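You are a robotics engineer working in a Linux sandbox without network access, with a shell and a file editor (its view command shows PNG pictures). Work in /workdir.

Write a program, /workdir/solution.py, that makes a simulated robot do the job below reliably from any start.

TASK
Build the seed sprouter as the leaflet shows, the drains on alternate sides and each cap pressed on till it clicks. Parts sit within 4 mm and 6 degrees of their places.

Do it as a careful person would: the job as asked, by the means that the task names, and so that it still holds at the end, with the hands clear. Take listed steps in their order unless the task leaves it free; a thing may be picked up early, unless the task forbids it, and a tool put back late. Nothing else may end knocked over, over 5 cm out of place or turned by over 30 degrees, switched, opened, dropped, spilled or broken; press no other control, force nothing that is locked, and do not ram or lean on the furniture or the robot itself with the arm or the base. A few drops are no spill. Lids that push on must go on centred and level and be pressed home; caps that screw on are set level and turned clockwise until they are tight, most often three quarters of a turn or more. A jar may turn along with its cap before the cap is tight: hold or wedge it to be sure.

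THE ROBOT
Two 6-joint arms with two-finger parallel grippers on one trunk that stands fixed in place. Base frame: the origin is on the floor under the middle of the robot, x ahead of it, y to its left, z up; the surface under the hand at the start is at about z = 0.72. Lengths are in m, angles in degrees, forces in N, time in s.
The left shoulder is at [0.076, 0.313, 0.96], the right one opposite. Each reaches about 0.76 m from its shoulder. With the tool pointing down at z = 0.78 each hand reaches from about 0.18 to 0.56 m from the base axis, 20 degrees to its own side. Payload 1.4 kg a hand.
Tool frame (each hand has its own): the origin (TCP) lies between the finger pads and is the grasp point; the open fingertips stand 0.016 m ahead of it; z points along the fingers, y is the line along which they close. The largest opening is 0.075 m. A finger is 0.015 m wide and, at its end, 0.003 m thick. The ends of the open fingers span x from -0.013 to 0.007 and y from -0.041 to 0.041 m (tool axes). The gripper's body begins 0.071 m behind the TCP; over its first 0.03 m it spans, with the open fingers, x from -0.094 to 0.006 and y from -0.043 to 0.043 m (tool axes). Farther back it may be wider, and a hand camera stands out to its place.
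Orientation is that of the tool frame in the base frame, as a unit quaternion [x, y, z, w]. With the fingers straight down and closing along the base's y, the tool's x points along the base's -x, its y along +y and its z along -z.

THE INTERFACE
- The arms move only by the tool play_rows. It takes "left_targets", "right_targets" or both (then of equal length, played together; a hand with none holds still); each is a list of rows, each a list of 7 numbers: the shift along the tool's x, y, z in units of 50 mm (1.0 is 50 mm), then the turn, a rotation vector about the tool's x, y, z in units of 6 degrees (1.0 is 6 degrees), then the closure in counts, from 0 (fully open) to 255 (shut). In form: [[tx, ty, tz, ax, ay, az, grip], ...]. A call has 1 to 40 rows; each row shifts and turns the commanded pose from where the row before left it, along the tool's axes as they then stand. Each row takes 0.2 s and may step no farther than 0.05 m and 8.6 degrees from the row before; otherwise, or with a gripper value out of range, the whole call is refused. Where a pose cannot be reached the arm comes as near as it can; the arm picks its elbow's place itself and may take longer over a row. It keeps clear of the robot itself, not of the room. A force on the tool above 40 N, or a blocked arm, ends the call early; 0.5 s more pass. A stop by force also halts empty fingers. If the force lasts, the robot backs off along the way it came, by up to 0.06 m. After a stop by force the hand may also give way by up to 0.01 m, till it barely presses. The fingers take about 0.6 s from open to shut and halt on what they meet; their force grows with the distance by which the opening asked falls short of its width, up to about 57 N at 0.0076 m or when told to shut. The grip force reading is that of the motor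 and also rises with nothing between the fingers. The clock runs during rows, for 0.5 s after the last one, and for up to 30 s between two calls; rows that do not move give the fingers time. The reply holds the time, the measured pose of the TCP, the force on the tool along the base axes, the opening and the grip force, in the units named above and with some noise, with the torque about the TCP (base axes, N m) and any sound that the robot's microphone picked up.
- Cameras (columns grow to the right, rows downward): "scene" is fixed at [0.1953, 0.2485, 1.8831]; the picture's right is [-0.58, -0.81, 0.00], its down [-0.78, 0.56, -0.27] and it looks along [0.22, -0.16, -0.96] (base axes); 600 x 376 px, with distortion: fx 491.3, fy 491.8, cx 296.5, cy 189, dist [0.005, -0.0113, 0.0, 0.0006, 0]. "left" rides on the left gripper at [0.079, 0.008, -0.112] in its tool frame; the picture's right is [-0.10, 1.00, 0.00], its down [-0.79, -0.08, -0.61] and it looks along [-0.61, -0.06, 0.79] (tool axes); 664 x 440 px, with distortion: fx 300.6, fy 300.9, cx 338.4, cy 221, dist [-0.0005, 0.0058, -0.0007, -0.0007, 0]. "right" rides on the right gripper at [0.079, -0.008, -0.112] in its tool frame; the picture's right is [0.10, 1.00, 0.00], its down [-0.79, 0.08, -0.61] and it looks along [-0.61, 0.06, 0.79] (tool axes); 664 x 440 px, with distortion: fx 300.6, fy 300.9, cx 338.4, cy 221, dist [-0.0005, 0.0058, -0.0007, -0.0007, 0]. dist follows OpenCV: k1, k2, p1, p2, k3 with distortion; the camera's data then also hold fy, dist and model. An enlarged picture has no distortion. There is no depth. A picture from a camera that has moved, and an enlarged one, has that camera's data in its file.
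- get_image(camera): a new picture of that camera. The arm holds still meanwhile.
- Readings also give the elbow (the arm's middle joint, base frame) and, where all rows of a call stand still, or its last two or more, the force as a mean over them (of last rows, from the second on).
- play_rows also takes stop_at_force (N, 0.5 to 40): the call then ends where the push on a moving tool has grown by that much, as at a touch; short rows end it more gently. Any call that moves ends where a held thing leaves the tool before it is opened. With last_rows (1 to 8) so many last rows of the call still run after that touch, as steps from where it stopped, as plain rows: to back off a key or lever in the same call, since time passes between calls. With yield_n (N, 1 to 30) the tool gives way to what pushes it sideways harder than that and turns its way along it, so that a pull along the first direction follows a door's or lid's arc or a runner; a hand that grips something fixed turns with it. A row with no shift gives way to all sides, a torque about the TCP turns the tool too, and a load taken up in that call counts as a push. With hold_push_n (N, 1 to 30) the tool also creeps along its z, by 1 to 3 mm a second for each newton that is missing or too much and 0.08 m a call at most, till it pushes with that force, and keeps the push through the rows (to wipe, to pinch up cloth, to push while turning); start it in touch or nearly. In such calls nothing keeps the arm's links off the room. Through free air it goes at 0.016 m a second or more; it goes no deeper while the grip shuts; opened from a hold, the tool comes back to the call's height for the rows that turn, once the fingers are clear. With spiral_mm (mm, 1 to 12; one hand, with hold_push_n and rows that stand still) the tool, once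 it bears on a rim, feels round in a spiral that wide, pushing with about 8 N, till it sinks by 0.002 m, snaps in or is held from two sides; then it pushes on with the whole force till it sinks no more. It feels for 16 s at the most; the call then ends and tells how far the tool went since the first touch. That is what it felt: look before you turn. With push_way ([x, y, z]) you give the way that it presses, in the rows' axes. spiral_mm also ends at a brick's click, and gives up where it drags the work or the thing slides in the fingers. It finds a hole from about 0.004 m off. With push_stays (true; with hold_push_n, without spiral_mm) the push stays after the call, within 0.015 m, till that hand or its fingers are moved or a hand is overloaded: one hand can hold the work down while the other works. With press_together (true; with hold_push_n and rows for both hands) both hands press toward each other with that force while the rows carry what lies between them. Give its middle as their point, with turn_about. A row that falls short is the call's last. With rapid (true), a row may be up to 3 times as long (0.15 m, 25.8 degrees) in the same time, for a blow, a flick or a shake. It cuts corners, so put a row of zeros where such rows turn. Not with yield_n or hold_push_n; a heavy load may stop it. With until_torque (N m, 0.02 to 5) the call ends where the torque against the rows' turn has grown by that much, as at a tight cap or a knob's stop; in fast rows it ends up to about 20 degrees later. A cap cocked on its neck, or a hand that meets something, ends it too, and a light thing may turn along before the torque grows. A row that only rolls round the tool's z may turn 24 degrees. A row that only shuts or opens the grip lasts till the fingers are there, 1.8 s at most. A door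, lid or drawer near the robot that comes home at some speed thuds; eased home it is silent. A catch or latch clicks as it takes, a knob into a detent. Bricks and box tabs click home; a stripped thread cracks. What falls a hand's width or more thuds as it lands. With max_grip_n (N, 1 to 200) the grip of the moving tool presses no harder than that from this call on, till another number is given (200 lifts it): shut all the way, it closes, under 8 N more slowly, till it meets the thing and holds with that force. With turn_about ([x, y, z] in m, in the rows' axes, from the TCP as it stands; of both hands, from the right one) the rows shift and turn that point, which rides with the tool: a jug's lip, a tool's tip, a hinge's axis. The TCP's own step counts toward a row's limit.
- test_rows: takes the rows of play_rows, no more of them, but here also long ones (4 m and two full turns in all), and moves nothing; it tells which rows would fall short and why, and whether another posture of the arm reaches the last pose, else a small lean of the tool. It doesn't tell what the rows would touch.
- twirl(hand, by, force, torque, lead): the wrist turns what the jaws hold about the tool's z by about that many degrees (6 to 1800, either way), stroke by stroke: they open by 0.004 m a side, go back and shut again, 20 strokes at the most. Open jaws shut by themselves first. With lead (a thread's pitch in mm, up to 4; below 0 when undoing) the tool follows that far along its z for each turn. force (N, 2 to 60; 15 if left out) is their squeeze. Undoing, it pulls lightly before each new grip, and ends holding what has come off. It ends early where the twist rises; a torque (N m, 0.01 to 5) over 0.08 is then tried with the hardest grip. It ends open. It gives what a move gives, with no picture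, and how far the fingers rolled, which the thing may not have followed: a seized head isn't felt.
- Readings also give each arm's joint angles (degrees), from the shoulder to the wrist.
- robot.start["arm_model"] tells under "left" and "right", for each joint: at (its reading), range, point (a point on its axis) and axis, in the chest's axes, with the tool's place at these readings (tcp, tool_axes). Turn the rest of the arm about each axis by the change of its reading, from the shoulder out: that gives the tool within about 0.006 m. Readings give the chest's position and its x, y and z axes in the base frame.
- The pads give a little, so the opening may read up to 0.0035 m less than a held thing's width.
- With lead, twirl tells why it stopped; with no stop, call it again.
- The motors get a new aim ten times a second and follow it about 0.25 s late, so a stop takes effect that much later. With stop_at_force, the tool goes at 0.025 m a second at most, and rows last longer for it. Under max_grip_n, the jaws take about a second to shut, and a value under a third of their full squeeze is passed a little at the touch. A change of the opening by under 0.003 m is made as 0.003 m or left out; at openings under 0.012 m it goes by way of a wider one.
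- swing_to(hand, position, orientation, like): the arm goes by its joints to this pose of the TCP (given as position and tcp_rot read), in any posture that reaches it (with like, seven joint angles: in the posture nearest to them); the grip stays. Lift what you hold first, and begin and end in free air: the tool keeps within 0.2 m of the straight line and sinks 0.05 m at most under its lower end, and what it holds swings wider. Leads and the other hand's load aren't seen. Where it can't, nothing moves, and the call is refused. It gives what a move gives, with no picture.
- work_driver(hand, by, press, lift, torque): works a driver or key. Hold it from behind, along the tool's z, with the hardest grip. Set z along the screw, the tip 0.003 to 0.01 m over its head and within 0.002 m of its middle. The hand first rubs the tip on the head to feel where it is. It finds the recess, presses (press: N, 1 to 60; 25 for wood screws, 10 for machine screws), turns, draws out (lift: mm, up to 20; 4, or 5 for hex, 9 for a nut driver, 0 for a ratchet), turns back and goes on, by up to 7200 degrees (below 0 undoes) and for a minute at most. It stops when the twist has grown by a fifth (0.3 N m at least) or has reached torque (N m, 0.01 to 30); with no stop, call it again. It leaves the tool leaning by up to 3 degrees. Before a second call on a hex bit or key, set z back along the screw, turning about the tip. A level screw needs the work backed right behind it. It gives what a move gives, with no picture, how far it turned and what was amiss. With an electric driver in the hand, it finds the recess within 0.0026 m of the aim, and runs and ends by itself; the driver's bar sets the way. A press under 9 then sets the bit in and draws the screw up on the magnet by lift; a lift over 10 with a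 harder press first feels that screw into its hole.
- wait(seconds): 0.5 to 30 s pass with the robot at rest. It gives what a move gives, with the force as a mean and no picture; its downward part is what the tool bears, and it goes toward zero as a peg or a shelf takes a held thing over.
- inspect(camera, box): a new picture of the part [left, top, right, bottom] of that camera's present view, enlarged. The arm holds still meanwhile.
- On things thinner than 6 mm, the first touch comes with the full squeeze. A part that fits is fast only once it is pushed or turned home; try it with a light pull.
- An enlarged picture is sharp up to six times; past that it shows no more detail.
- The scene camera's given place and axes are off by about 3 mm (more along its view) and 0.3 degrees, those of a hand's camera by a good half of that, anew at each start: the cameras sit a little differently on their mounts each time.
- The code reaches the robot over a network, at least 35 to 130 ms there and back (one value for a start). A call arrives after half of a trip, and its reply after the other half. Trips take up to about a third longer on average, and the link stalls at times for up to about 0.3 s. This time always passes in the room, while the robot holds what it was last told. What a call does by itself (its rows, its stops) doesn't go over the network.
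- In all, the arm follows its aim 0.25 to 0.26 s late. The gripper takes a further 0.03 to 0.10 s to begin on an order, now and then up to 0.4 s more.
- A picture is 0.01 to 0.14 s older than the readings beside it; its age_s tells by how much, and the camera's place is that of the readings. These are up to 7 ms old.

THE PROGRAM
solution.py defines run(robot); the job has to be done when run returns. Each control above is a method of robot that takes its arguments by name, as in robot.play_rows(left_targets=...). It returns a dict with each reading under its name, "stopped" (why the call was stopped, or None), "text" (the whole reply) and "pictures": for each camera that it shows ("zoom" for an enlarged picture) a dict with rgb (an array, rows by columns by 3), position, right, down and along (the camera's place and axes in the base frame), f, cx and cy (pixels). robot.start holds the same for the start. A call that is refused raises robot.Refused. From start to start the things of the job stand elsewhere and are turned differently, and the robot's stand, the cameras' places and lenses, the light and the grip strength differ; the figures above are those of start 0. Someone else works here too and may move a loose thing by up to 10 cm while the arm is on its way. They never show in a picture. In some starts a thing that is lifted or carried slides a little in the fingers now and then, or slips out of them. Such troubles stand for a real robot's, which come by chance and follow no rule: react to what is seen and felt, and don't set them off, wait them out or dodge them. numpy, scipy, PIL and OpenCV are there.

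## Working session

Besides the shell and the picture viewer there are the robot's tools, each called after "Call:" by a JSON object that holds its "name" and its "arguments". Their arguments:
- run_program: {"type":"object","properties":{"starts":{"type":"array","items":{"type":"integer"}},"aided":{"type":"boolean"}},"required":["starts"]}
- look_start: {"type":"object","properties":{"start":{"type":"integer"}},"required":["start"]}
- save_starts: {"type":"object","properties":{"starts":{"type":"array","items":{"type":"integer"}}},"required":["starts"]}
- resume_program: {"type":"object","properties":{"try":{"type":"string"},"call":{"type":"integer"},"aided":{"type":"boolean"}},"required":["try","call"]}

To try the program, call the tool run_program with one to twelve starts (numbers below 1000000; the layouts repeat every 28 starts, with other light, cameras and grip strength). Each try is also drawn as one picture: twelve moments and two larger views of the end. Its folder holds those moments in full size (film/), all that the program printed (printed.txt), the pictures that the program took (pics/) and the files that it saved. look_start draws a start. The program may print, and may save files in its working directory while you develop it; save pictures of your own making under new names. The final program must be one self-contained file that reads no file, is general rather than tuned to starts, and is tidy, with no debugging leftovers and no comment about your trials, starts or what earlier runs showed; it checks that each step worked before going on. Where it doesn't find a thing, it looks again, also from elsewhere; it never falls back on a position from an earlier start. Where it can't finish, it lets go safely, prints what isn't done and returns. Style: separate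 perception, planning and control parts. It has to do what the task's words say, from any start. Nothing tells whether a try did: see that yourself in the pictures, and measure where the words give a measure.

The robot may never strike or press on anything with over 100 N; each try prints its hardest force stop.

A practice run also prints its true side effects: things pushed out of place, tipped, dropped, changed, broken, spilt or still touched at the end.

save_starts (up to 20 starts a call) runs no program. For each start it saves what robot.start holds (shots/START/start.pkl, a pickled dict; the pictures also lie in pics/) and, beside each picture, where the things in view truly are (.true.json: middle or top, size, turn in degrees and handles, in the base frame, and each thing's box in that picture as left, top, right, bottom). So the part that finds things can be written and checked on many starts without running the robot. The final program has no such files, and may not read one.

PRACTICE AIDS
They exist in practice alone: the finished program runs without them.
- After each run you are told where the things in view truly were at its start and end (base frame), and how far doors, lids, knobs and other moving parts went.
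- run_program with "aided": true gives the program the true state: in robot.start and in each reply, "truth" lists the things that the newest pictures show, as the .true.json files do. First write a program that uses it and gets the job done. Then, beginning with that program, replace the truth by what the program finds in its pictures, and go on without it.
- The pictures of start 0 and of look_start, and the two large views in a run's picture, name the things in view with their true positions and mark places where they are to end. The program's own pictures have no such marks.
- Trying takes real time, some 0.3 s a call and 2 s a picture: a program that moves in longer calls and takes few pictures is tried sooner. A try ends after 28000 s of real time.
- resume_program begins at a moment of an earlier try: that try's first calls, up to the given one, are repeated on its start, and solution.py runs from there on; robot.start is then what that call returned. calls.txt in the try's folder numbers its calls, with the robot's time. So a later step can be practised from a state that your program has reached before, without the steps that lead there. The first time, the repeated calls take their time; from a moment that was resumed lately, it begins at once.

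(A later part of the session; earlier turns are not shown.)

```bash
cd /workdir && cat dev/p5_plan.py
```

```text
# ======================================================================================
# Planning
# ======================================================================================

PICK_HEIGHTS = np.array([0, 30, 70]) * MM
DEAREST = 14.0
# Leans and rolls at which the shut fingertips bear on a level face with their rubber, or hook over a cap's far edge.
DRAG_STANCES = {shape: list(itertools.product(leans, rolls)) for shapes, leans, rolls in (
    ((LID, FLAT_DIVIDER), (30, 38, 45, 52), (-110, -90, 90, 110)), (CAPS, (54, 58, 62, 66, 70), (-90, 90))) for shape in shapes}
# Grasps that cost this much hold by the very tips, and serve only to bring a part nearer or to turn it up.
FRAIL = 5.0
# Tilts (degrees) at which a toppled cap may be set down: it rights itself from the first ones, and lies after the others.
CAP_TILTS = (0, 14, 28, 90, 115, 180)


def raised(frame, heights):
    """The frame, or array of frames, at each of these heights over its place."""
    return np.stack([shifted(frame, height * UP) for height in heights])


def pads_at(point, heading, lean):
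    """The tool pose that has the middle of the pads at this point (mm and degrees)."""
    return tool_pose(np.array(point) * MM, heading * DEG, lean * DEG) @ pose(None, -PADS)


def catches(tools, opening, bodies):
    """Whether, at each of these poses, one of the bodies lies between the fingers."""
    jaws = np.array([(0, y, z * MM) for y in np.arange(-opening / 2, opening / 2, 2 * MM) for z in (0, 8, 15)])
    return gaps(apply(tools, jaws), bodies, table=False).min(-1) < 0


def tips_at(point, heading, lean, roll):
    """The tool pose that has the lowest place of the shut fingertips at this point (lean and roll in degrees)."""
    tool = tool_pose(point, heading, lean * DEG) @ pose(rot_z(roll * DEG))
    heights = FINGERTIPS @ tool[2, :3]
    return tool @ pose(None, -FINGERTIPS[heights < heights.min() + 1.5 * MM].mean(0))


def drag_spots(part, way):
    """Where the fingertips may bear on a part to draw it this way, the best place first."""
    middle, outline = apply(part.frame, part.shape.middle), apply(part.frame, part.shape.points)
    top = np.r_[middle[:2], outline[:, 2].max()]
    if part.shape in CAPS:
        return [top - MM * UP - (((middle - outline) @ way).max() + beyond * MM) * way for beyond in (1.5, -1.5, -4.5)]
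    if part.shape is LID:
        corners = apply(part.frame, [(x * 46 * MM, y * 46 * MM, FLOOR * MM) for x in (-1, 1) for y in (-1, 1)])
        return [corners[np.argmax(corners @ way)]]
    return [top - 4 * MM * way]


class Grasps:
    """The ways to hold a shape. Tools holds poses in the part's frame, by grasp and by turn of symmetry."""

    def __init__(self, shape, width, ways):
        self.width = width * MM
        self.approach, self.release = self.width + 15 * MM, max(self.width + 8 * MM, 14 * MM)
        self.turns = np.array([pose(rot_z(turn)) for turn in np.arange(0, 359 * DEG, shape.period or 15 * DEG)])
        self.tools = self.turns[None] @ np.array([tool for tool, _ in ways])[:, None]
        self.costs = np.array([cost for _, cost in ways])


@functools.lru_cache(maxsize=None)
def grasps_of(shape):
    leans = (0, 10, 20, 30, 38, 45, 49, 52, 55)
    if shape in TRAYS:
        stances = ((0, 30), (10, 30), (20, 30), (30, 30), (36, 31), (40, 33), (43, 35), (47, 35))
        return Grasps(shape, 3, [(pose(rot_z(side * DEG)) @ pads_at((offset, 63.5, height), heading, lean),
                                  (lean / 40) ** 2 + (offset / 45) ** 2)
                                 for side in (0, 90, 180, 270) for heading in (0, 180)
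                                 for offset in (-45, -38, -22, 0, 22, 38, 45) for lean, height in stances])
    if shape is DIVIDER:
        return Grasps(shape, 3, [(pads_at((0, offset, 17), 90, lean), (lean / 35) ** 2 + (offset / 25) ** 2)
                                 for offset in range(-33, 34, 11) for lean in leans])
    if shape is FLAT_DIVIDER:
        return Grasps(shape, 22, [(tips_at((0, offset * MM, 3 * MM), 90 * DEG, lean, 0), (lean / 25) ** 2 + ((abs(offset) - 36) / 25) ** 2)
                                  for offset in range(-48, 49, 12) for lean in leans[:5]])
    if shape is LID:
        return Grasps(shape, 32, [(pads_at((0, 0, 24.5), heading, lean), (lean / 45) ** 2)
                                  for heading in range(0, 90, 10) for lean in leans + (58,)])
    height = 15 if shape is SIPHON_CAP else 13
    ways = [(pads_at((0, 0, height), 0, lean), (lean / 30) ** 2) for lean in leans]
    ways += [(pads_at((-short, 0, height + 1), 0, lean), FRAIL + short / 3) for short in (2.5, 5) for lean in (53, 55, 56.5)]
    ways += [(tool_pose(shape.middle, 0, lean * DEG) @ pose(None, (0, 0, -11.5 * MM)), FRAIL + 2) for lean in range(-180, 180, 10)]
    return Grasps(shape, shape.size[0] / MM, ways)


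class Seat:
    """Where a part is to go: a pose on a base part, or on the table when there is no base.

    Gates are the heights over the seat just before the part meets an edge that it has to pass, from
    the top down. At the entry's height it is free.
    """

    def __init__(self, base, offset, gates, entry):
        self.base, self.offset, self.gates, self.entry = base, offset, gates, entry
        self.heights = np.array([0.0, gates[-1], entry, max(entry, 45 * MM)])

    @property
    def frame(self):
        return self.base.frame @ self.offset if self.base else self.offset

    def moved(self, change):
        return Seat(self.base, self.offset @ change, self.gates, self.entry)


def table_seat(frame):
    return Seat(None, frame, [6 * MM], PICK_HEIGHTS[-1])


def seat_on(base, shape, side):
    """The seat of a shape on this base. For a tray, side is the bearing of its drain in degrees."""
    if shape is DIVIDER:
        return Seat(base, upright(0, 0, FLOOR * MM), [35 * MM, 25.5 * MM], 60 * MM)
    if shape is SIPHON_CAP:
        return Seat(base, upright(DRAIN * MM, 0, FLOOR * MM), [16 * MM], 55 * MM)
    if shape is VENT_CAP:
        return Seat(base, upright(0, 0, 30 * MM), [13.5 * MM], 38 * MM)
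    turn = 0 if side is None else 90 * round(wrap(side * DEG - yaw_of(base.frame)) / (90 * DEG))
    return Seat(base, upright(0, 0, base.shape.size[2] - FOOT * MM, turn * DEG), [11 * MM], 35 * MM)


class Source:
    """Where a part can be had: a known part itself, or a divider at an offset from it. The rest is what stays behind."""

    def __init__(self, part, offset=None, rest=None):
        self.part, self.rest = part, rest
        self.shape, self.offset = (part.shape, pose()) if offset is None else (DIVIDER, offset)


class Carry:
    """One hand takes a part with a grasp (the tool in the part's frame) and brings it to a seat."""

    def __init__(self, cost, hand, grasp, seat):
        self.cost, self.hand, self.grasp, self.seat = cost, hand, grasp, seat


class Planner:
    """Chooses grasps, lookouts and routes. It keeps the arms over the ground that the parts stood on."""

    def __init__(self, world):
        self.world = world
        self.ground = np.array([(x, y) for x in (-0.2, 0.3) for y in (-0.45, 0.45)])
        self.fence = None
        self.reconsider(0)

    def reconsider(self, setbacks):
        """After setbacks, postures get extra costs at random, so that other ones are tried."""
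        self.setbacks, self.whim = setbacks, np.random.default_rng(setbacks).normal(0, 2, 6)

    def mark_ground(self):
        """Adds the parts' present places to the ground that is known to be free of tall things."""
        self.ground = np.vstack([self.ground] + [apply(part.frame, part.shape.corners)[:, :2] for part in self.world.loose()])
        self.fence = ConvexHull(self.ground).equations

    def overhang(self, points):
        """How far beyond the known ground the points are."""
        if self.fence is None:
            return np.zeros(points.shape[:-1])
        return (points[..., :2] @ self.fence[:, :2].T + self.fence[:, 2]).max(-1)

    def cloud(self, hand, joints, opening, load=None, stride=1):
        """For each posture the points that cover arm, gripper and load, and the room each needs."""
        points, room = (values[::stride] for values in gripper_cloud(round(opening, 3)))
        if load:
            outline = apply(load.frame, load.shape.points[load.shape.kinds != RING][::3])
            points, room = np.vstack([points, outline]), np.r_[room, np.zeros(len(outline))]
        balls, points = self.world.links_at(hand, joints), apply(self.world.tools_at(hand, joints), points)
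        return np.concatenate([points, balls], 1), np.r_[room, np.full(balls.shape[1], LINK_RADIUS)]

    def arm_gaps(self, hand, joints):
        """A function that gives the distance of points from this arm in any of these postures."""
        points, room = self.cloud(hand, joints, self.world.opening[hand], self.world.held(hand), stride=3)
        trees = [(cKDTree(points[:, chosen].reshape(-1, 3)), radius)
                 for chosen, radius in ((room < LINK_RADIUS, 8 * MM), (room >= LINK_RADIUS, 1.4 * LINK_RADIUS))]
        return lambda places: np.min([tree.query(places, distance_upper_bound=0.22)[0] - radius for tree, radius in trees], 0)

    def clearance(self, hand):
        """How far the arm and its load are from the table and the parts."""
        world, load = self.world, self.world.held(hand)
        points, room = self.cloud(hand, world.joints(hand)[None], world.opening[hand], load, stride=3)
        return (gaps(points, world.bodies(without=[load])) - room).min()

    def strain(self, hand, tools, heights=(0.0,)):
        """The cost of the postures for each tool pose raised by these heights; infinite out of reach."""
        joints = self.world.joints_for(hand, raised(tools, heights))
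        slack = ARMS[hand].slack(joints).min(0) / DEG
        cost = 2 * np.maximum(1 - slack / 22, 0) ** 2 + (joints[0, ..., 5] / 2.2) ** 2 + (joints[0, ..., 4] / 1.2) ** 2
        cost += 0.4 * min(self.setbacks, 3) * (1 + np.sin(joints[0] @ self.whim))
        return np.where(slack > 2, cost, np.inf)

    def risk(self, hand, tool, heights, opening, bodies, least=1.2 * MM):
        """The cost of how near the hand comes to things on its way straight down to this pose. It may graze the table."""
        points, room = self.cloud(hand, self.world.joints_for(hand, raised(tool, heights)), opening)
        gap, floor = (gaps(points, bodies + [(STAND, pose())], table=False) - room).min(), (points[..., 2] - room).min() - TABLE
        beyond = max((self.overhang(points) + room).max() - 10 * MM, 0)
        if gap < least or floor < -MM or beyond > 70 * MM:
            return np.inf
        return 4 * math.exp(-min(gap, floor) / (3 * MM)) + (beyond / (30 * MM)) ** 2

    def _safest(self, hand, tools, strains, heights, opening, bodies, bound):
        """Of these tool poses the one of least strain and risk, as cost and index."""
        best = (np.inf, None)
        for index in np.argsort(strains):
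            if strains[index] >= min(bound, best[0]):
                break
            best = min(best, (strains[index] + self.risk(hand, tools[index], heights, opening, bodies), index), key=lambda pair: pair[0])
        return best

    def carry(self, shape, start, seat, bodies, bound=np.inf, hands=HANDS):
        """The best single carry from start to the seat, or None. Bodies are the other parts."""
        grasps, best = grasps_of(shape), None
        picks, places = start @ grasps.tools, seat.frame @ grasps.tools
        for hand in hands:
            taking, leaving = self.strain(hand, picks, PICK_HEIGHTS), self.strain(hand, places, seat.heights)
            least = np.where(bool(seat.base) & (grasps.costs >= FRAIL), np.inf, grasps.costs + taking.min(1) + leaving.min(1))
            for way in np.argsort(least):
                if least[way] >= bound:
                    break
                cost, pick = self._safest(hand, picks[way], np.where(catches(picks[way], grasps.approach, bodies), np.inf, taking[way]),
                                          PICK_HEIGHTS, grasps.approach, bodies + [(shape, start)], bound - least[way] + taking[way].min())
                if pick is None or cost == np.inf:
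                    continue
                cost += grasps.costs[way]
                more, place = self._safest(hand, places[way], leaving[way], seat.heights, grasps.release,
                                           bodies + [(shape, seat.frame)], bound - cost)
                if cost + more < bound:
                    bound = cost + more
                    best = Carry(bound, hand, grasps.tools[way, pick], seat.moved(grasps.turns[place] @ grasps.turns[pick].T))
        return best

    def placing(self, part, seats):
        """Of these seats, turned in any way that suits the held part, the one that its hand reaches best; or None."""
        grasps, bodies = grasps_of(part.shape), self.world.bodies(without=[part])
        seats = [seat.moved(turn) for seat in seats for turn in grasps.turns]
        tools = [seat.frame @ inverse(part.frame) for seat in seats]
        strains = [self.strain(part.hand, tool, seat.heights) for seat, tool in zip(seats, tools)]
        best, bound = None, np.inf
        for index in np.argsort(strains):
            if strains[index] >= bound:
                break
            cost = strains[index] + self.risk(part.hand, tools[index], seats[index].heights, grasps.release, bodies, -2 * MM)
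            if cost < bound:
                best, bound = seats[index], cost
        return best

    def rests(self, shape, near, bodies, tilt=0):
        """Seats on free places of the table. A tilt (degrees) is toward an arm or away from it."""
        seats = []
        for x, y, _ in self.free_spots(shape, near, bodies):
            bearing = math.atan2(y - math.copysign(ARMS["left"].base[1], y), x - ARMS["left"].base[0])
            for yaw in (bearing, bearing + math.pi) if tilt else np.arange(0, shape.period or DEG, 45 * DEG):
                seats.append(table_seat(rested(shape, rot_z(yaw) @ rot_y(tilt * DEG), (x, y, TABLE))))
        return seats

    def resting(self, part):
        """The best place on the table for a held part, as upright as it can be; or None."""
        bodies, near = self.world.bodies(without=[part]), self.world.frame(part)[:3, 3]
        seats = (self.placing(part, self.rests(part.shape, near, bodies, tilt)) for tilt in CAP_TILTS if part.shape in CAPS or not tilt)
        return next(filter(None, seats), None)

    def free_spots(self, shape, near, bodies):
        """A few places on the table, well within reach, with room for the part whichever way it is turned."""
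        grid = np.array([(x, y, TABLE + 15 * MM) for x in np.arange(0.28, 0.64, 0.02) for y in np.arange(-0.4, 0.56, 0.02)])
        radius = length(shape.size[:2]) / 2
        room = np.min([other.distance(apply(inverse(frame), grid)) - (45 * MM if other in (DISH, *CAPS) else 30 * MM)
                       for other, frame in bodies], 0)
        grid = grid[(room > radius - 15 * MM * (shape not in CAPS)) & (self.overhang(grid) < -radius)]
        reach = np.min([np.linalg.norm(grid[:, :2] - arm.base[:2], axis=1) for arm in ARMS.values()], 0)
        spots = []
        for spot in grid[np.argsort(np.abs(reach - 0.38) + 0.2 * np.linalg.norm(grid - near, axis=1))]:
            if len(spots) < 4 and all(length(spot - other) > 0.09 for other in spots):
                spots.append(spot)
        return spots

    def relay(self, shape, start, seat, bodies, bound=np.inf):
        """The first carry of the best way that sets the part down on the table once, or None."""
        best, detour = None, 2.5
        for rest in self.rests(shape, start[:3, 3], bodies):
            second = self.carry(shape, rest.frame, seat, bodies, bound - detour)
            first = second and self.carry(shape, start, rest, bodies, bound - detour - second.cost)
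            if first:
                first.cost = bound = first.cost + second.cost + detour
                best = first
        return best

    def sources(self, shape):
        """Where a part of this shape can be had. One that was left badly seated on the stack comes first."""
        found = [Source(part) for part in self.world.loose(shape)]
        if shape is DIVIDER and not found:
            found = [Source(part, upright(slot * MM, 0, 8 * MM), holder_shape(tuple(other for other in part.shape.slots if other != slot)))
                     for part in self.world.loose() if part.shape in HOLDERS for slot in part.shape.slots]
        return [source for source in found if source.part.frame[2, 3] > TABLE + 25 * MM] or found

    def fetch(self, shape, seat):
        """The best source for the seat, and the carry that takes the part there or to a halfway rest; or twice None."""
        for part in self.world.loose(FLAT_DIVIDER) if shape is DIVIDER else ():
            if carry := self.rescue(part, []):
                return Source(part), carry
        best, bound = (None, None), DEAREST
        for plan in (self.carry,) if shape is DIVIDER else (self.carry, self.relay):
            for source in self.sources(shape):
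                bodies = self.world.bodies(without=[source.part]) + [(source.rest, source.part.frame)] * bool(source.rest)
                carry = plan(shape, source.part.frame @ source.offset, seat, bodies, bound)
                if carry:
                    best, bound = (source, carry), carry.cost
        return best

    def within_reach(self, shape, frame, bodies):
        """Whether a hand could take a part that stands there, among these bodies."""
        grasps = grasps_of(shape)
        picks = (frame @ grasps.tools[grasps.costs < FRAIL]).reshape(-1, 4, 4)
        bodies = bodies + [(shape, frame)]
        for hand in HANDS:
            strains = self.strain(hand, picks, PICK_HEIGHTS)
            if any(self.risk(hand, picks[index], PICK_HEIGHTS, grasps.approach, bodies) < 3
                   for index in np.argsort(strains)[:np.isfinite(strains).sum()]):
                return True
        return False

    def rescue(self, part, later, shunned=()):
        """The best carry of the part to a place on the table where the later bodies won't bar it, clear of the shunned ones; or None."""
        bodies, best = self.world.bodies(without=[part]), None
        for tilt in CAP_TILTS[:-1] if toppled(part.frame) else (0,):
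            for rest in () if best else self.rests(part.shape, part.frame[:3, 3], bodies + list(shunned), tilt):
                if self.within_reach(part.shape, levelled(rest.frame, TABLE), later):
                    best = self.carry(part.shape, part.frame, rest, bodies, best.cost if best else DEAREST + 2 * FRAIL) or best
        return best

    def meeting(self, part, seat):
        """How a divider that is held by its edges gets into the other hand by its faces, and so to the seat.

        Gives the pose of the giving tool, and the source and the carry of the taking one; or None.
        """
        world, giver, taker = self.world, part.hand, other_hand(part.hand)
        offers = [(upright(x, y, z, yaw * DEG), edge) for x in (0.3, 0.38, 0.46) for y in (-0.1, 0.0, 0.1) for z in (0.9, 0.97)
                  for yaw in range(0, 360, 30) for edge in ON_EDGE]
        tools = np.array([frame @ inverse(part.frame @ edge) for frame, edge in offers])
        strains, bodies = self.strain(giver, tools), world.bodies(without=[part])
        best, bound = None, DEAREST
        for index in np.argsort(strains)[:60]:
            (frame, edge), tool = offers[index], tools[index]
            cost = strains[index] + self.risk(giver, tool, (0.0,), world.opening[giver], bodies, 30 * MM)
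            carry = cost < bound and self.carry(DIVIDER, frame, seat, bodies + [gripper_body(tool, world.opening[giver])], bound - cost, [taker])
            if carry:
                points, room = self.cloud(taker, world.joints_for(taker, raised(frame @ carry.grasp, PICK_HEIGHTS)), 0.0, stride=4)
                between = self.arm_gaps(giver, world.joints_for(giver, tool[None]))(points) - 1.4 * room
                cost += carry.cost + 6 * max(1 - between[:, room > 0].min() / (60 * MM), 0) ** 2
                if cost < bound:
                    best, bound = (tool, Source(part, edge), carry), cost
        return best

    def drag(self, part, later):
        """The best way to draw a part within reach by pressing on it with the fingertips, as a carry; or None."""
        bodies, best, bound = self.world.bodies(without=[part]), None, DEAREST
        outline = apply(part.frame, part.shape.points)
        for hand, aside, distance in itertools.product(HANDS, (0, -25, 25, -50, 50), (45 * MM, 70 * MM, 95 * MM)):
            bearing = math.atan2(*(part.frame[:3, 3] - ARMS[hand].base)[1::-1])
            way = -rot_z(bearing + aside * DEG)[:, 0]
            room = gaps(outline + np.linspace(0.2, 1.1, 10)[:, None, None] * distance * way, bodies, table=False).min()
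            stances = list(itertools.product(enumerate(drag_spots(part, way)), DRAG_STANCES[part.shape]))
            tools = np.array([tips_at(spot, bearing, lean, roll) for (_, spot), (lean, roll) in stances])
            costs = self.strain(hand, tools, PICK_HEIGHTS) + [2.5 * rank + (lean / 40) ** 2 for (rank, _), (lean, _) in stances]
            costs += (aside / 40) ** 2 + distance / (50 * MM) + 4 * math.exp(-room / (10 * MM))
            if room > min(4 * MM, gaps(outline, bodies, table=False).min()) and costs.min() < bound \
                    and self.within_reach(part.shape, levelled(shifted(part.frame, (distance - 10 * MM) * way), TABLE), later):
                for tool, cost in zip(tools[costs < bound], costs[costs < bound]):
                    cost += max(self.risk(hand, shifted(tool, share * distance * way), PICK_HEIGHTS, 0.0, bodies) for share in (0, 0.5, 1))
                    if cost < bound:
                        best, bound = Carry(cost, hand, inverse(part.frame) @ tool, table_seat(shifted(part.frame, distance * way))), cost
        return best

    def lookout(self, hand, part, seat):
        """A pose from which this hand's camera watches the other hand bring the part to its seat, or None."""
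        world, worker = self.world, part.hand
        frames = raised(seat.frame, seat.heights)
        tools = frames @ inverse(part.frame)
        apart = self.arm_gaps(worker, np.vstack([world.joints_for(worker, tools), world.joints(worker)]))
        target = frames[1, :3, 3] + part.shape.middle / 2
        bearing = math.atan2(*(target - ARMS[hand].base)[1::-1])
        along = (tools[1] @ world.mount(worker))[:3, 3] - target
        along = math.atan2(along[1], along[0])
        poses, costs = [], []
        for side, slope, distance, turn, above in itertools.product(range(-75, 76, 15), (32, 42, 52, 62), (0.23, 0.28, 0.33, 0.39),
                                                                    (-26, 0, 26), (10, 22)):
            heading = bearing + side * DEG
            tool = tool_pose(target, heading + turn * DEG, (52 - slope + above) * DEG)
            sight = rot_z(heading) @ rot_y(slope * DEG)[:, 0]
            poses.append(shifted(tool, -distance * sight - tool[:3, :3] @ world.mount(hand)[:3, 3]))
            costs.append(8 * (distance - 0.23) + ((slope - 46) / 22) ** 2 + math.cos(heading - along) ** 2 * (part.shape not in TRAYS))
        poses = np.array(poses)
        costs = np.array(costs) + self.strain(hand, poses)
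        bodies, best, bound = world.bodies(without=[part]), None, np.inf
        for index in np.argsort(costs):
            if costs[index] >= bound:
                break
            points, room = self.cloud(hand, world.joints_for(hand, poses[index][None]), 0.0, stride=4)
            between = (apart(points) - 1.4 * room).min()
            if between < 18 * MM or (self.overhang(points) + room).max() > 30 * MM \
                    or (gaps(points, bodies + [(STAND, pose())]) - room).min() < 35 * MM:
                continue
            view = world.mask(world.lens[hand].moved(poses[index] @ world.mount(hand)), {hand: poses[index], worker: tools[1]})
            cost = costs[index] + 4 * (1 - shown_share(view, part.shape, frames[1], bodies))
            cost += 3 * (1 - shown_share(view, seat.base.shape, seat.base.frame))
            if part.shape in CAPS:
                cost += 2.5 * max(1 - shown_share(view, DISH, world.dish().frame, bodies) / 0.3, 0)
            cost += (3 + 3 * self.setbacks) * max(1 - between / (70 * MM), 0) ** 2
            if cost < bound and self.route(hand, poses[index]) is not None:
                best, bound = poses[index], cost
        return best

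    def route(self, hand, tool):
        """Readings that lead the tool, with what it holds, through free air to this pose; or None."""
        world, arm, other = self.world, ARMS[hand], other_hand(hand)
        load, start, goal = world.held(hand), world.joints(hand), world.joints_for(hand, tool)
        bodies = world.bodies(without=[load, world.held(other)]) + [(STAND, pose())]
        apart = self.arm_gaps(other, world.joints(other)[None])

        def leg(first, last):
            return np.linspace(first, last, 2 + int(np.abs(last - first).max() / (3 * DEG)))

        def measure(joints):
            points, room = self.cloud(hand, joints, world.opening[hand], load, stride=4)
            gap = np.minimum(gaps(points, bodies), apart(points) - 5 * MM) - room
            return gap.min(), (self.overhang(points) + room).max()

        def lack(first, last):
            gap, beyond = measure(leg(first, last))
            return max(least - gap, 0.3 * (beyond - most), 0.0)

        def detours(joints):
            vias = [joints] + [np.clip(joints + np.array([0, back, fold, -back - fold, 0, 0]) * DEG, arm.LOW + 3 * DEG, arm.HIGH - 3 * DEG)
                               for back in (-7, -15, -26, -40, -58) for fold in (-15, 0, 15, 35)]
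            return [(via, lack(joints, via)) for via in vias]

        if measure(goal[None])[0] < 0:
            return None
        ends = measure(np.stack([start, goal]))
        least, most = min(25 * MM, ends[0] - 2 * MM), max(ends[1], 0) + 12 * MM
        best, bound = None, 1.0 + (least - min(6 * MM, least)) / (5 * MM) * 3
        ways = [(length(a - start) + length(b - a) + length(goal - b) - length(goal - start), max(lack_a, lack_b), a, b)
                for (a, lack_a), (b, lack_b) in itertools.product(detours(start), detours(goal))] if lack(start, goal) else [(0, 0, start, goal)]
        bound += 2
        for extra, lacking, a, b in sorted(ways, key=lambda way: way[0] + 600 * way[1]):
            if extra + 600 * lacking >= bound:
                break
            cost = extra + 600 * max(lacking, lack(a, b))
            if cost < bound:
                best, bound = np.vstack([leg(start, a), leg(a, b), leg(b, goal)]), cost
        return None if best is None else arm.chain(best)[0]
```

```bash
cd /workdir && cat dev/p6_motion.py && sed -n 1,270p dev/p7_job.py
```

```text
# ======================================================================================
# Control
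# ======================================================================================


class Mishap(Exception):
    """Something went wrong that another attempt may mend."""


def size_of(miss, radius=0.07):
    """How far a step moves a thing of this radius, with its height counting half."""
    return max(length(miss[:2]), abs(miss[2]) / 2, radius * length(miss[3:]))


class Motion:
    """Moves one arm at a time. In free air a hand is taken to be at its aim; in touch the aim is kept."""

    ROW_SHIFT, ROW_TURN, ROWS = 46 * MM, 8.2 * DEG, 40
    HOP = 8 * MM
    TOUCH = 5.5

    def __init__(self, robot, world, planner):
        self.robot, self.world, self.planner = robot, world, planner
        self.closure = {hand: 0 for hand in HANDS}
        self.aims = {}
        self.clicked = False

    def play(self, hand, steps):
        """Plays steps (shift and turn in the tool's axes), and listens."""
        rows = [[float(v) for v in np.r_[step[:3] / (50 * MM), step[3:] / (6 * DEG)]] + [self.closure[hand]] for step in steps]
        try:
            reply = self.robot.play_rows(**{hand + "_targets": rows})
        except self.robot.Refused as refusal:
            raise Mishap(f"a move of the {hand} arm was refused: {refusal}") from refusal
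        self.world.note(reply)
        heard = [line for line in reply["text"].splitlines() if line.startswith("heard")]
        self.clicked |= any(word in line for line in heard for word in ("snap", "click"))
        if reply["stopped"]:
            self.aims.pop(hand, None)
            raise Mishap(f"the {hand} arm was stopped: {reply['stopped']}")
        if "would meet the other arm" in reply["text"]:
            raise Mishap("the arms are in each other's way")

    def aim(self, hand):
        return self.aims.get(hand, self.world.read[hand])

    def lag(self, hand):
        """How far the tool stays over its aim, because something bears it."""
        return (self.world.read[hand] - self.aim(hand))[2, 3]

    def walk(self, hand, aims, in_touch=False):
        """Leads the aim through these poses, a row for each."""
        frames = [self.aim(hand)] + list(aims)
        steps = [step_between(pose(), inverse(a) @ b) for a, b in zip(frames, frames[1:])]
        self.aims.pop(hand, None)
        for first in range(0, len(steps), self.ROWS):
            self.play(hand, steps[first:first + self.ROWS])
        if in_touch:
            self.aims[hand] = frames[-1]

    def eased(self, frames, pace):
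        """Poses, one for a row, that pass along these frames, easing in and out."""
        steps = [step_between(a, b) for a, b in zip(frames, frames[1:])]
        effort = np.r_[0, np.cumsum([max(length(s[:3]) / self.ROW_SHIFT, length(s[3:]) / self.ROW_TURN, 1e-6) for s in steps])]
        shares = np.linspace(0, 1, 3 + int(1.5 * effort[-1] / pace))[1:]
        marks = np.interp(effort[-1] * (shares - np.sin(2 * math.pi * shares) / (4 * math.pi)), effort, np.arange(len(frames)))
        indices = np.minimum(marks.astype(int), len(steps) - 1)
        return [nudged(frames[index], (mark - index) * steps[index]) for index, mark in zip(indices, marks)]

    def settle(self, hand, tool, within, tries=2):
        """Brings the tool to this pose, always from above, so that the joints' friction acts the same way."""
        goal = self.world.reading_for(hand, tool)
        for _ in range(tries):
            read = self.world.read[hand]
            if size_of(step_between(read, goal)) < within:
                break
            over = shifted(goal, self.HOP * UP)
            pause = [over] if over[2, 3] > read[2, 3] else []
            self.walk(hand, self.eased([self.aim(hand), over], 0.35) + pause + self.eased([over, goal], 0.2))
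            if self.world.force[hand][2] > self.TOUCH and (self.world.read[hand] - goal)[2, 3] > 2 * MM:
                self.lift(hand, 2 * self.HOP)
                raise Mishap(f"the {hand} hand has met something on its way down")

    def lift(self, hand, height):
        read = self.world.read[hand]
        self.walk(hand, self.eased([self.aim(hand), read, shifted(read, height * UP)], 0.35))

    def back_off(self, hand, distance):
        read = self.world.read[hand]
        self.walk(hand, self.eased([self.aim(hand), read @ pose(None, -distance * UP)], 0.35))

    def inch(self, hand, shift):
        """Moves the aim by a small shift, in touch or nearly."""
        self.walk(hand, [shifted(self.aim(hand), share * shift) for share in (0.5, 1.0)], in_touch=True)

    def push(self, hand, readings, force):
        """Passes along these readings with a push straight down, by aiming each soft joint as far beyond as it gives."""
        aims = [ARMS[hand].straining(reading, -force * UP) for reading in readings]
        self.walk(hand, self.eased([self.aim(hand), *aims], 0.3), in_touch=True)

    def travel(self, hand, tool):
        """Brings the tool through free air to this pose."""
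        if size_of(step_between(self.world.tool(hand), tool), 0.15) > 8 * MM:
            route = self.planner.route(hand, tool)
            if route is None:
                raise Mishap(f"no free way for the {hand} arm")
            self.walk(hand, self.eased([self.aim(hand), *route], 1.0))

    def grip(self, hand, opening):
        closure = int(round(255 * (1 - opening / WIDEST)))
        if closure != self.closure[hand]:
            self.closure[hand] = closure
            self.play(hand, np.zeros((2, 6)))
# Poses to look from: swing toward the arm's own side, distance from its axis, height and lean.
VIEWPOINTS = {"left": ((-42, 0.25, 1.0, 3), (-12, 0.23, 1.01, 0), (22, 0.22, 1.01, 0), (14, 0.40, 1.0, 15), (-12, 0.42, 1.0, 15),
                       (-35, 0.42, 1.0, 15)),
              "right": ((-40, 0.25, 1.0, 3), (-28, 0.42, 1.0, 15), (0, 0.42, 1.0, 15), (-5, 0.23, 1.01, 0))}
PARKED = (10, 0.23, 0.99, 10)
KIT = [DISH, SEED_TRAY, SEED_TRAY, SEED_TRAY, WATER_TRAY, LID, holder_shape(HOLDER_SLOTS), VENT_CAP] + [SIPHON_CAP] * 4


def viewpoint(hand, swing, distance, z, lean):
    heading = ARMS[hand].side * swing * DEG
    return tool_pose(np.r_[ARMS[hand].base[:2] + distance * rot_z(heading)[:2, 0], z], heading, lean * DEG)


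class Scout:
    """Moves the cameras about to find the kit's parts, and to find them again when they are gone."""

    def __init__(self, world, eyes, planner, motion):
        self.world, self.eyes, self.planner, self.motion = world, eyes, planner, motion
        self.missing, self.fallen = list(KIT), False
        self.last_loss = np.array([0.5, 0.0, TABLE])
        self.dice = np.random.default_rng(0)

    def park(self, hand):
        self.motion.travel(hand, viewpoint(hand, *PARKED))

    def scan(self, camera, wanted=None):
        for shape in self.eyes.scan(camera, wanted or self.missing, self.fallen):
            self.missing.remove(shape)
        self.fallen &= bool(self.missing)
        self.planner.mark_ground()

    def scan_from(self, hand, view):
        try:
            self.park(other_hand(hand))
            self.motion.grip(hand, 0.0)
            self.motion.travel(hand, viewpoint(hand, *view))
        except Mishap as mishap:
            print(mishap)
        self.scan(hand)

    def survey(self):
        """Looks over the whole table. The dish, as the scene camera sees it, gives the hands' cameras a first bearing."""
        for hand in HANDS:
            self.motion.grip(hand, 0.0)
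            self.park(hand)
        if DISH in self.missing:
            self.scan("scene", [DISH])
        for hand in HANDS:
            for view in VIEWPOINTS[hand]:
                self.scan_from(hand, view)
        self.park("right")
        for part in self.world.parts:
            if part.shape in (DISH, *TRAYS):
                self.eyes.look("scene", part)
        self.eyes.find_fixtures()

    def search(self):
        """Looks for what is missing: from where the cameras are, from the viewpoints, and from near them."""
        def remoteness(choice):
            camera = self.world.lens[choice[0]].moved(viewpoint(choice[0], *choice[1]) @ self.world.mount(choice[0]))
            return length(camera.project(self.last_loss) - camera.centre) + 1000 * length(camera.eye - self.last_loss)

        for camera in HANDS + ("scene",):
            if self.missing:
                self.scan(camera)
        choices = sorted(((hand, view) for hand in HANDS for view in VIEWPOINTS[hand] if not self.world.held(hand)), key=remoteness)
        for stray in (0, 1):
            for hand, view in choices:
                if self.missing:
                    self.scan_from(hand, view + stray * self.dice.uniform(-1, 1, 4) * (14, 0.04, 0.0, 6))
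            if self.missing:
                self.fallen = True
                self.scan("scene")

    def forget(self, part):
        """Counts the part as missing. Unless it stood on the table and can't topple, it may now lie any way round."""
        self.last_loss = (self.world.frame(part)[:3, 3] + part.picked_at) / 2 if part.hand else part.frame[:3, 3]
        self.fallen |= bool(part.hand) or part.shape in CAPS or self.last_loss[2] > TABLE + 3 * MM or tilt_of(part.frame) > 2 * DEG
        self.world.parts.remove(part)
        self.missing.append(kind_of(part.shape))

    def find_stack(self, camera, top):
        """Looks for the stack, which is not where it was."""
        if not any(self.eyes.follow(eye, top) for eye in (camera, "scene", other_hand(camera))) and not top.built:
            self.forget(top)

    def check_around(self, hand, place, without):
        """Makes sure that the loose parts near a place, where the hand is about to go down, are still where they were."""
        for part in self.world.loose():
            if part is not without and length((part.frame[:3, 3] - place)[:2]) < 0.17 + part.shape.size[1] / 2:
                looks = []
                for camera in (hand, "scene", other_hand(hand)):
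                    if True not in looks and self.eyes.in_view(camera, part):
                        looks.append(self.eyes.look(camera, part, nudge(part), self.eyes.SURE))
                if False in looks and True not in looks:
                    self.forget(part)
                    raise Mishap(f"the {part.shape.name} has been moved")


class Handler:
    """Takes, drags, sets down and fits single parts, and checks each move in pictures."""

    def __init__(self, world, eyes, planner, motion, scout):
        self.world, self.eyes, self.planner, self.motion, self.scout = world, eyes, planner, motion, scout
        self.wary = True

    def approach(self, part, hand, grasp, heights):
        """Comes down to the grasp by these heights, measuring the part at each."""
        def above(height):
            return shifted(self.world.frame(part) @ grasp, height * UP)

        self.motion.travel(hand, above(heights[0]))
        for height in heights:
            within, first = 1.5 * MM + 0.07 * height, height == heights[0]
            if height < 20 * MM and self.world.vagueness(hand, part) > 4 * MM:
                self.give_up(part, f"the {part.shape.name} cannot be made out")
            for _ in range(3):
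                self.motion.settle(hand, above(height), within)
                there = self.eyes.look(hand, part, nudge(part), self.eyes.SURE if first else 0.5)
                if there is False:
                    self.give_up(part, f"the {part.shape.name} is not where it was")
                if size_of(step_between(self.world.tool(hand), above(height))) < within:
                    break
            if first and self.wary:
                self.scout.check_around(hand, above(0.0)[:3, 3], there and part)

    def give_up(self, part, reason):
        """Stops reaching for a part, which then has to be found anew unless the other hand has it."""
        if not part.hand:
            self.scout.forget(part)
        raise Mishap(reason)

    def touch_down(self, part, hand, grasp, beyond):
        """Comes down to a grasp, and aims so far beyond it that the fingertips bear lightly on something."""
        self.approach(part, hand, grasp, (PICK_HEIGHTS[-1], 25 * MM, 6 * MM))
        self.motion.inch(hand, ((part.frame @ grasp - self.world.tool(hand))[2, 3] - beyond) * UP)

    def take(self, source, carry):
        """Takes the part that the source offers, from where it stands or from the other hand, and gives it."""
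        world, motion, hand, grasps = self.world, self.motion, carry.hand, grasps_of(source.shape)
        part, giver = source.part, source.part.hand
        if not giver:
            self.scout.park(other_hand(hand))
        motion.grip(hand, grasps.approach)
        if source.shape is FLAT_DIVIDER:
            self.touch_down(part, hand, carry.grasp, 6.5 * MM)
        else:
            self.approach(part, hand, source.offset @ carry.grasp, PICK_HEIGHTS[::-1])
        motion.grip(hand, 0.0)
        if not self.holds(hand, source.shape):
            motion.grip(hand, grasps.approach)
            self.give_up(part, f"the fingers missed the {source.shape.name}")
        if source.rest:
            part.shape, part = source.rest, world.add(source.shape, part.frame @ source.offset, spread(MM, DEG))
        else:
            part.shape, part.frame = source.shape, part.frame @ source.offset
        world.pinch(part, hand, carry.grasp)
        if source.shape is FLAT_DIVIDER:
            world.loosen(part, slide(part))
        if giver:
            motion.grip(giver, grasps_of(FLAT_DIVIDER).approach)
            motion.back_off(giver, 50 * MM)
        motion.lift(hand, PICK_HEIGHTS[-1])
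        self.see_held(hand, part)
        return part

    def pass_over(self, part, seat):
        """Turns a divider that was picked up flat onto its edge, and takes it with the other hand. Tells whether there was a way."""
        meeting = self.planner.meeting(part, seat)
        if meeting:
            tool, source, carry = meeting
            self.scout.park(carry.hand)
            self.motion.travel(part.hand, tool)
            self.see_held(part.hand, part)
            self.take(source, carry)
        return bool(meeting)

    def drag(self, part, carry):
        """Draws the part over the table with the tips of the shut fingers."""
        motion, hand = self.motion, carry.hand
        self.scout.park(other_hand(hand))
        motion.grip(hand, 0.0)
        self.touch_down(part, hand, carry.grasp, 3.5 * MM)
        start = self.world.read[hand]
        motion.push(hand, [start], 3.0)
        motion.push(hand, [shifted(start, share * (carry.seat.frame - part.frame)[:3, 3]) for share in np.linspace(0, 1.1, 6)], 3.0)
        motion.lift(hand, PICK_HEIGHTS[-1])
        self.scout.forget(part)

    def holds(self, hand, shape):
        opening = self.world.opening[hand]
        return opening > 0.8 * MM and abs(opening - grasps_of(shape).width) < 3.6 * MM

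    def see_held(self, camera, part):
        """Measures a held part, which may have slid a little or far. Tells what a look tells."""
        self.feel_held(part)
        seen = self.eyes.look(camera, part, slide(part))
        return self.eyes.look(camera, part, slide(part, 2.5)) if seen is False else seen

    def feel_held(self, part):
        if not self.holds(part.hand, part.shape):
            raise Mishap(f"the {part.shape.name} slipped out")

    def miss(self, part, seat, height=0.0):
        """The step from this height over the seat to where the part is."""
        step = step_between(shifted(seat.frame, height * UP), self.world.frame(part))
        step[5] *= bool(part.shape.period)
        return step

    def proud(self, part, seat):
        """How far the highest corner of the part stands over where it should be."""
        return (apply(self.world.frame(part), part.shape.corners) - apply(seat.frame, part.shape.corners))[:, 2].max()

    def sits(self, part, seat):
        """Whether a part sits on the seat. A divider gets more leeway, since it may lean and its ends are hidden."""
        miss = axes_of(seat.frame).T @ self.miss(part, seat) * ((0.6, 0.2, 1, 1, 0.5, 1) if part.shape is DIVIDER else 1)
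        return length(miss[:2]) < 2.8 * MM and abs(self.proud(part, seat)) < 4 * MM and length(miss[3:]) < 4.5 * DEG

    def bring(self, part, seat, height, within):
        self.motion.settle(part.hand, shifted(seat.frame, height * UP) @ inverse(part.frame), within)

    def lower(self, part, seat):
        """Lowers the part till something bears it. A cap goes in short steps, so that it presses little if it catches."""
        stride, give = (2.5 * MM, 2.8 * MM) if part.shape in CAPS else (5 * MM, 4 * MM)
        for _ in range(14):
            left = self.miss(part, seat)[2]
            if left < -5 * MM or self.motion.lag(part.hand) > (1.2 * MM if left < 2 * MM else give):
                break
            self.motion.inch(part.hand, -min(stride, max(left + 0.5 * MM, 2 * MM)) * UP)

    def plumb(self, hand, base, watcher):
        """By the cap that the hand holds, draws the layers within their play till the top one is over the dish."""
        dish, creep = self.world.dish(), on_table(DISH, 1.5 * MM, 0.5 * DEG)
        for _ in range(6):
            self.world.loosen(base, creep)
            if not self.eyes.look(watcher, base, nudge(base)):
                return
            self.world.loosen(dish, creep, [part for part in self.world.parts if part.built and part is not base])
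            self.eyes.look(watcher, dish)
            offset = (dish.frame - base.frame)[:3, 3] * (1, 1, 0)
            if length(offset) < 1.2 * MM:
                return
            self.motion.inch(hand, offset * min(1.0, 3 * MM / length(offset)))

    def watch(self, part, base, watcher):
        """Measures the held part against its base, and makes sure that both are as expected."""
        self.feel_held(part)
        seen = there = None
        if part.shape not in (LID, *TRAYS) or watcher not in HANDS:
            there = self.eyes.look(part.hand, base, nudge(base))
        if part.shape not in CAPS:
            seen, there = self.eyes.compare(watcher, part, base)
        if there is False:
            self.check_base(base, watcher)
        if not seen and self.see_held(watcher, part) is False and watcher in HANDS and not self.see_held(part.hand, part):
            self.world.loosen(part, slide(part))
            raise Mishap(f"the {part.shape.name} is not seen in the fingers as expected")

    def check_base(self, base, watcher):
        if self.eyes.look(watcher, base, nudge(base)) is False and watcher in HANDS:
            self.scout.find_stack(watcher, base)
            raise Mishap(f"the {base.shape.name} is not where it was")

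    def press(self, hand):
        """Presses straight down, harder and harder, till a click is heard or the push is as hard as a cap can need."""
        line = self.world.read[hand]
        for force in np.arange(6.0, 35.0, 3.5):
            line = shifted(line, (self.world.read[hand] - line)[2, 3] * UP)
            if not self.motion.clicked and self.world.force[hand][2] < 31:
                self.motion.push(hand, [line], force)
```

```bash
cd /workdir && sed -n 270,530p dev/p7_job.py
```

```text
                self.motion.push(hand, [line], force)
        self.motion.push(hand, [line], 0.0)

    def let_go(self, part, seat):
        hand = part.hand
        self.world.hand_over(part, None)
        self.motion.grip(hand, grasps_of(part.shape).release)
        self.world.loosen(part, spread(MM, DEG))
        self.motion.lift(hand, seat.heights[-1])

    def carry_over(self, part, seat):
        """Carries the held part to where its way down to the seat begins."""
        self.scout.park(other_hand(part.hand))
        self.motion.travel(part.hand, shifted(seat.frame, seat.entry * UP) @ inverse(part.frame))
        self.see_held(part.hand, part)

    def set_down(self, part, seat):
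        hand = part.hand
        self.carry_over(part, seat)
        if self.wary:
            self.scout.check_around(hand, seat.frame[:3, 3], part)
        self.bring(part, seat, seat.gates[0], 1.5 * MM)
        self.lower(part, seat)
        self.let_go(part, seat)
        self.world.reset(part, levelled(part.frame, TABLE), nudge(part))
        if toppled(seat.frame) or self.eyes.look(hand, part) is False:
            self.scout.forget(part)

    def post_watcher(self, part, seat):
        """Sets the free hand where its camera sees the seat. Gives the camera that is to watch."""
        watcher = other_hand(part.hand)
        lookout = self.planner.lookout(watcher, part, seat)
        if lookout is None:
            self.scout.park(watcher)
            return "scene"
        self.motion.grip(watcher, 0.0)
        self.motion.travel(watcher, lookout)
        return watcher

    def align(self, part, seat, watcher, stops):
        """Leads the part down by these stops (height and leeway), measuring it against the base at each."""
        for height, within in stops:
            for grace in (0, 0, 0.3, 0.6, 1, 1, 1):
                self.bring(part, seat, height, 0.7 * within)
                self.watch(part, seat.base, watcher)
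                if size_of(self.miss(part, seat, height), part.shape.size[1] / 2) < within + grace * MM:
                    break
            else:
                raise Mishap(f"the {part.shape.name} does not line up")

    def insert(self, part, seat, watcher):
        """Lowers the part into its seat. Where it catches, it is lifted and lined up anew, a little farther aside each time."""
        stops = [(seat.entry, 5 * MM), (seat.gates[0] + 10 * MM, 2 * MM)]
        for count in 4 * self.planner.setbacks + np.arange(4):
            aside = pose(None, rot_z(137.5 * DEG * count)[:, 0] * math.sqrt(count % 16) * 0.45 * MM * (part.shape in CAPS and not stops))
            self.align(part, seat.moved(aside), watcher, stops + [(gate, 0.7 * MM) for gate in seat.gates])
            self.motion.clicked, stops = False, []
            self.lower(part, seat)
            if part.shape in CAPS:
                self.see_held(watcher, part)
            else:
                self.watch(part, seat.base, watcher)
            if self.proud(part, seat) < 4 * MM or self.motion.clicked:
                return
            self.motion.lift(part.hand, seat.gates[0])
            self.world.loosen(part, slide(part, 0.4))
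            self.world.loosen(seat.base, on_table(seat.base.shape, 1.5 * MM, DEG))
            self.check_base(seat.base, watcher)
        raise Mishap(f"the {part.shape.name} does not go in")

    def install(self, part, seat):
        """Fits the held part onto its seat, and checks that it sits there."""
        hand, base = part.hand, seat.base
        self.carry_over(part, seat)
        watcher = self.post_watcher(part, seat)
        self.check_base(base, watcher)
        self.insert(part, seat, watcher)
        if part.shape in CAPS:
            self.press(hand)
        fast = part.shape in CAPS and self.motion.clicked
        if fast and watcher in HANDS:
            self.plumb(hand, base, watcher)
        self.let_go(part, seat)
        self.eyes.look(watcher, base, nudge(base))
        if fast:
            self.world.reset(part, seat.frame, spread(0.5 * MM, 0.5 * DEG))
        else:
            self.check_seating(part, seat, (watcher, hand))

    def check_seating(self, part, seat, cameras):
        """Measures a part that was let go, and makes sure that it sits right. One good look at a divider will do."""
        for slack in (spread(2 * MM, 2 * DEG), spread(7 * MM, 7 * DEG)):
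            seen = False
            for camera in cameras:
                if not (seen and part.shape is DIVIDER and self.sits(part, seat)):
                    seen |= bool(self.eyes.look(camera, part, slack))
            if seen:
                break
        else:
            self.scout.forget(part)
            raise Mishap(f"the {part.shape.name} is not on its seat")
        if part.shape in CAPS:
            raise Mishap(f"the {part.shape.name} has not clicked")
        if not self.sits(part, seat):
            raise Mishap(f"the {part.shape.name} does not sit right")


# The leaflet's steps: the part, and for a tray the side of its drain (degrees from straight ahead).
LEAFLET = [(SEED_TRAY, -90), (DIVIDER, None), (SIPHON_CAP, None), (SEED_TRAY, 90), (DIVIDER, None), (SIPHON_CAP, None),
           (SEED_TRAY, -90), (DIVIDER, None), (SIPHON_CAP, None), (WATER_TRAY, 90), (SIPHON_CAP, None),
           (LID, None), (VENT_CAP, None)]


class Job:
    """Works through the leaflet, with several attempts at each step."""

    ATTEMPTS, DRAGS = 14, 7
    PATIENCE = 2700.0

    def __init__(self, robot):
        self.world = World(robot.start)
        self.eyes, self.planner = Eyes(robot, self.world), Planner(self.world)
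        self.motion = Motion(robot, self.world, self.planner)
        self.scout = Scout(self.world, self.eyes, self.planner, self.motion)
        self.handler = Handler(self.world, self.eyes, self.planner, self.motion, self.scout)
        self.stack, self.drags, self.shunted = [], 0, []

    def load(self):
        return next((part for part in self.world.parts if part.hand), None)

    def top(self):
        """The part that the next one goes on."""
        if not self.stack and not self.world.loose(DISH):
            raise Mishap("the dish is not found")
        return (self.stack or self.world.loose(DISH))[-1]

    def lasting(self):
        """The bodies that will be in the way till the end."""
        return [(TOWER, levelled(self.top().frame, TABLE))] + self.world.fixtures

    def clear_way(self, part):
        """Brings the part nearer, or turns it up, if it is out of reach or would be once the sprouter has grown."""
        later = self.lasting()
        if part.shape in (DISH, DIVIDER, *HOLDERS) or self.planner.within_reach(part.shape, part.frame, later):
            return
        if carry := self.planner.rescue(part, later):
            self.handler.set_down(self.handler.take(Source(part), carry), carry.seat)
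        elif part.shape in DRAG_STANCES and self.drags < self.DRAGS and (carry := self.planner.drag(part, later)):
            self.drags += 1
            self.handler.drag(part, carry)
        if carry or self.make_room(part.frame[:3, 3], 0.14):
            self.scout.search()

    def make_room(self, place, radius):
        """Moves the nearest loose tray or lid away from a place where it may bar or hide a part. Tells whether it did."""
        distances = {part: length((part.frame[:3, 3] - place)[:2]) for part in self.world.loose() if part.shape in (LID, *TRAYS)}
        for part in sorted(distances, key=distances.get):
            if 0 < distances[part] < radius and self.shunted.count(part.shape) < 2:
                self.shunted.append(part.shape)
                if carry := self.planner.rescue(part, self.lasting(), [(part.shape, part.frame), (SIPHON_CAP, upright(*place[:2], TABLE))]):
                    self.handler.set_down(self.handler.take(Source(part), carry), carry.seat)
                    return True
        return False

    def attempt(self, shape, side):
        """Brings a step of the leaflet nearer to its end. Tells whether it is done."""
        self.scout.search()
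        if not self.load():
            if self.scout.fallen and self.make_room(self.scout.last_loss, 0.2):
                self.scout.search()
            for part in self.world.loose():
                if part in self.world.parts and (self.planner.setbacks < 4 or kind_of(part.shape) is shape):
                    self.clear_way(part)
        part, goal = self.load(), seat_on(self.top(), shape, side)
        for loose, turn in itertools.product(self.world.loose(shape), grasps_of(shape).turns):
            if shape not in CAPS and self.handler.sits(loose, goal.moved(turn)):
                return self.tick_off(loose)
        if part:
            seat = None if self.planner.setbacks % 4 == 3 and part.shape is not DIVIDER else goal
        else:
            source, carry = self.planner.fetch(shape, goal)
            if not carry:
                for part in self.world.loose(shape):
                    self.make_room(part.frame[:3, 3], 0.18)
                raise Mishap(f"no {shape.name} is within reach")
            part, seat = self.handler.take(source, carry), carry.seat
        if seat and part.shape is FLAT_DIVIDER and shape is DIVIDER and self.handler.pass_over(part, goal):
            seat = goal
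        seat = seat and part.shape is shape and self.planner.placing(part, [seat])
        if seat and seat.base:
            self.handler.install(part, seat)
            return self.tick_off(part)
        self.put_away(part, seat)
        return False

    def tick_off(self, part):
        """Counts a part as built in."""
        self.top().built = part.built = True
        self.stack += [part] * (part.shape in (LID, *TRAYS))
        return True

    def put_away(self, part, seat=None):
        """Sets the held part down on the table."""
        seat = seat or self.planner.resting(part)
        if not seat:
            raise Mishap(f"there is no free place for the {part.shape.name}")
        self.handler.set_down(part, seat)

    def recover(self):
        """Notes what has left the fingers, and gets the hands clear."""
        for hand in HANDS:
            part = self.world.held(hand)
            if part and not self.handler.holds(hand, part.shape):
                self.scout.forget(part)
            if self.planner.clearance(hand) < 15 * MM:
                self.motion.lift(hand, 55 * MM)

    def persist(self, action, attempts, until=np.inf):
        """Repeats an action, recovering from mishaps, till it tells that it is done or the time is up. Tells whether it did."""
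        troubled, setbacks = False, 0
        for _ in range(attempts):
            if self.world.time > until:
                break
            self.handler.wary = setbacks < attempts // 2
            self.planner.reconsider(setbacks)
            try:
                if troubled:
                    self.recover()
                troubled = False
                if action():
                    return True
            except Mishap as mishap:
                print(mishap)
                troubled, setbacks = True, setbacks + 1
        return False

    def finish(self):
        """Sets down what is still held, and takes both hands away."""
        if self.load():
            self.put_away(self.load())
        for hand in HANDS:
            self.scout.park(hand)
        return True

    def run(self):
        self.persist(lambda: self.scout.survey() or True, 2)
        for index, (shape, side) in enumerate(LEAFLET):
            if not self.persist(lambda: self.attempt(shape, side), self.ATTEMPTS, self.PATIENCE):
                print("Not done:", ", ".join(shape.name for shape, _ in LEAFLET[index:]))
                break
        else:
            print("The sprouter is built.")
        self.persist(lambda: self.recover() or self.finish(), 3)


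def run(robot):
    Job(robot).run()
```

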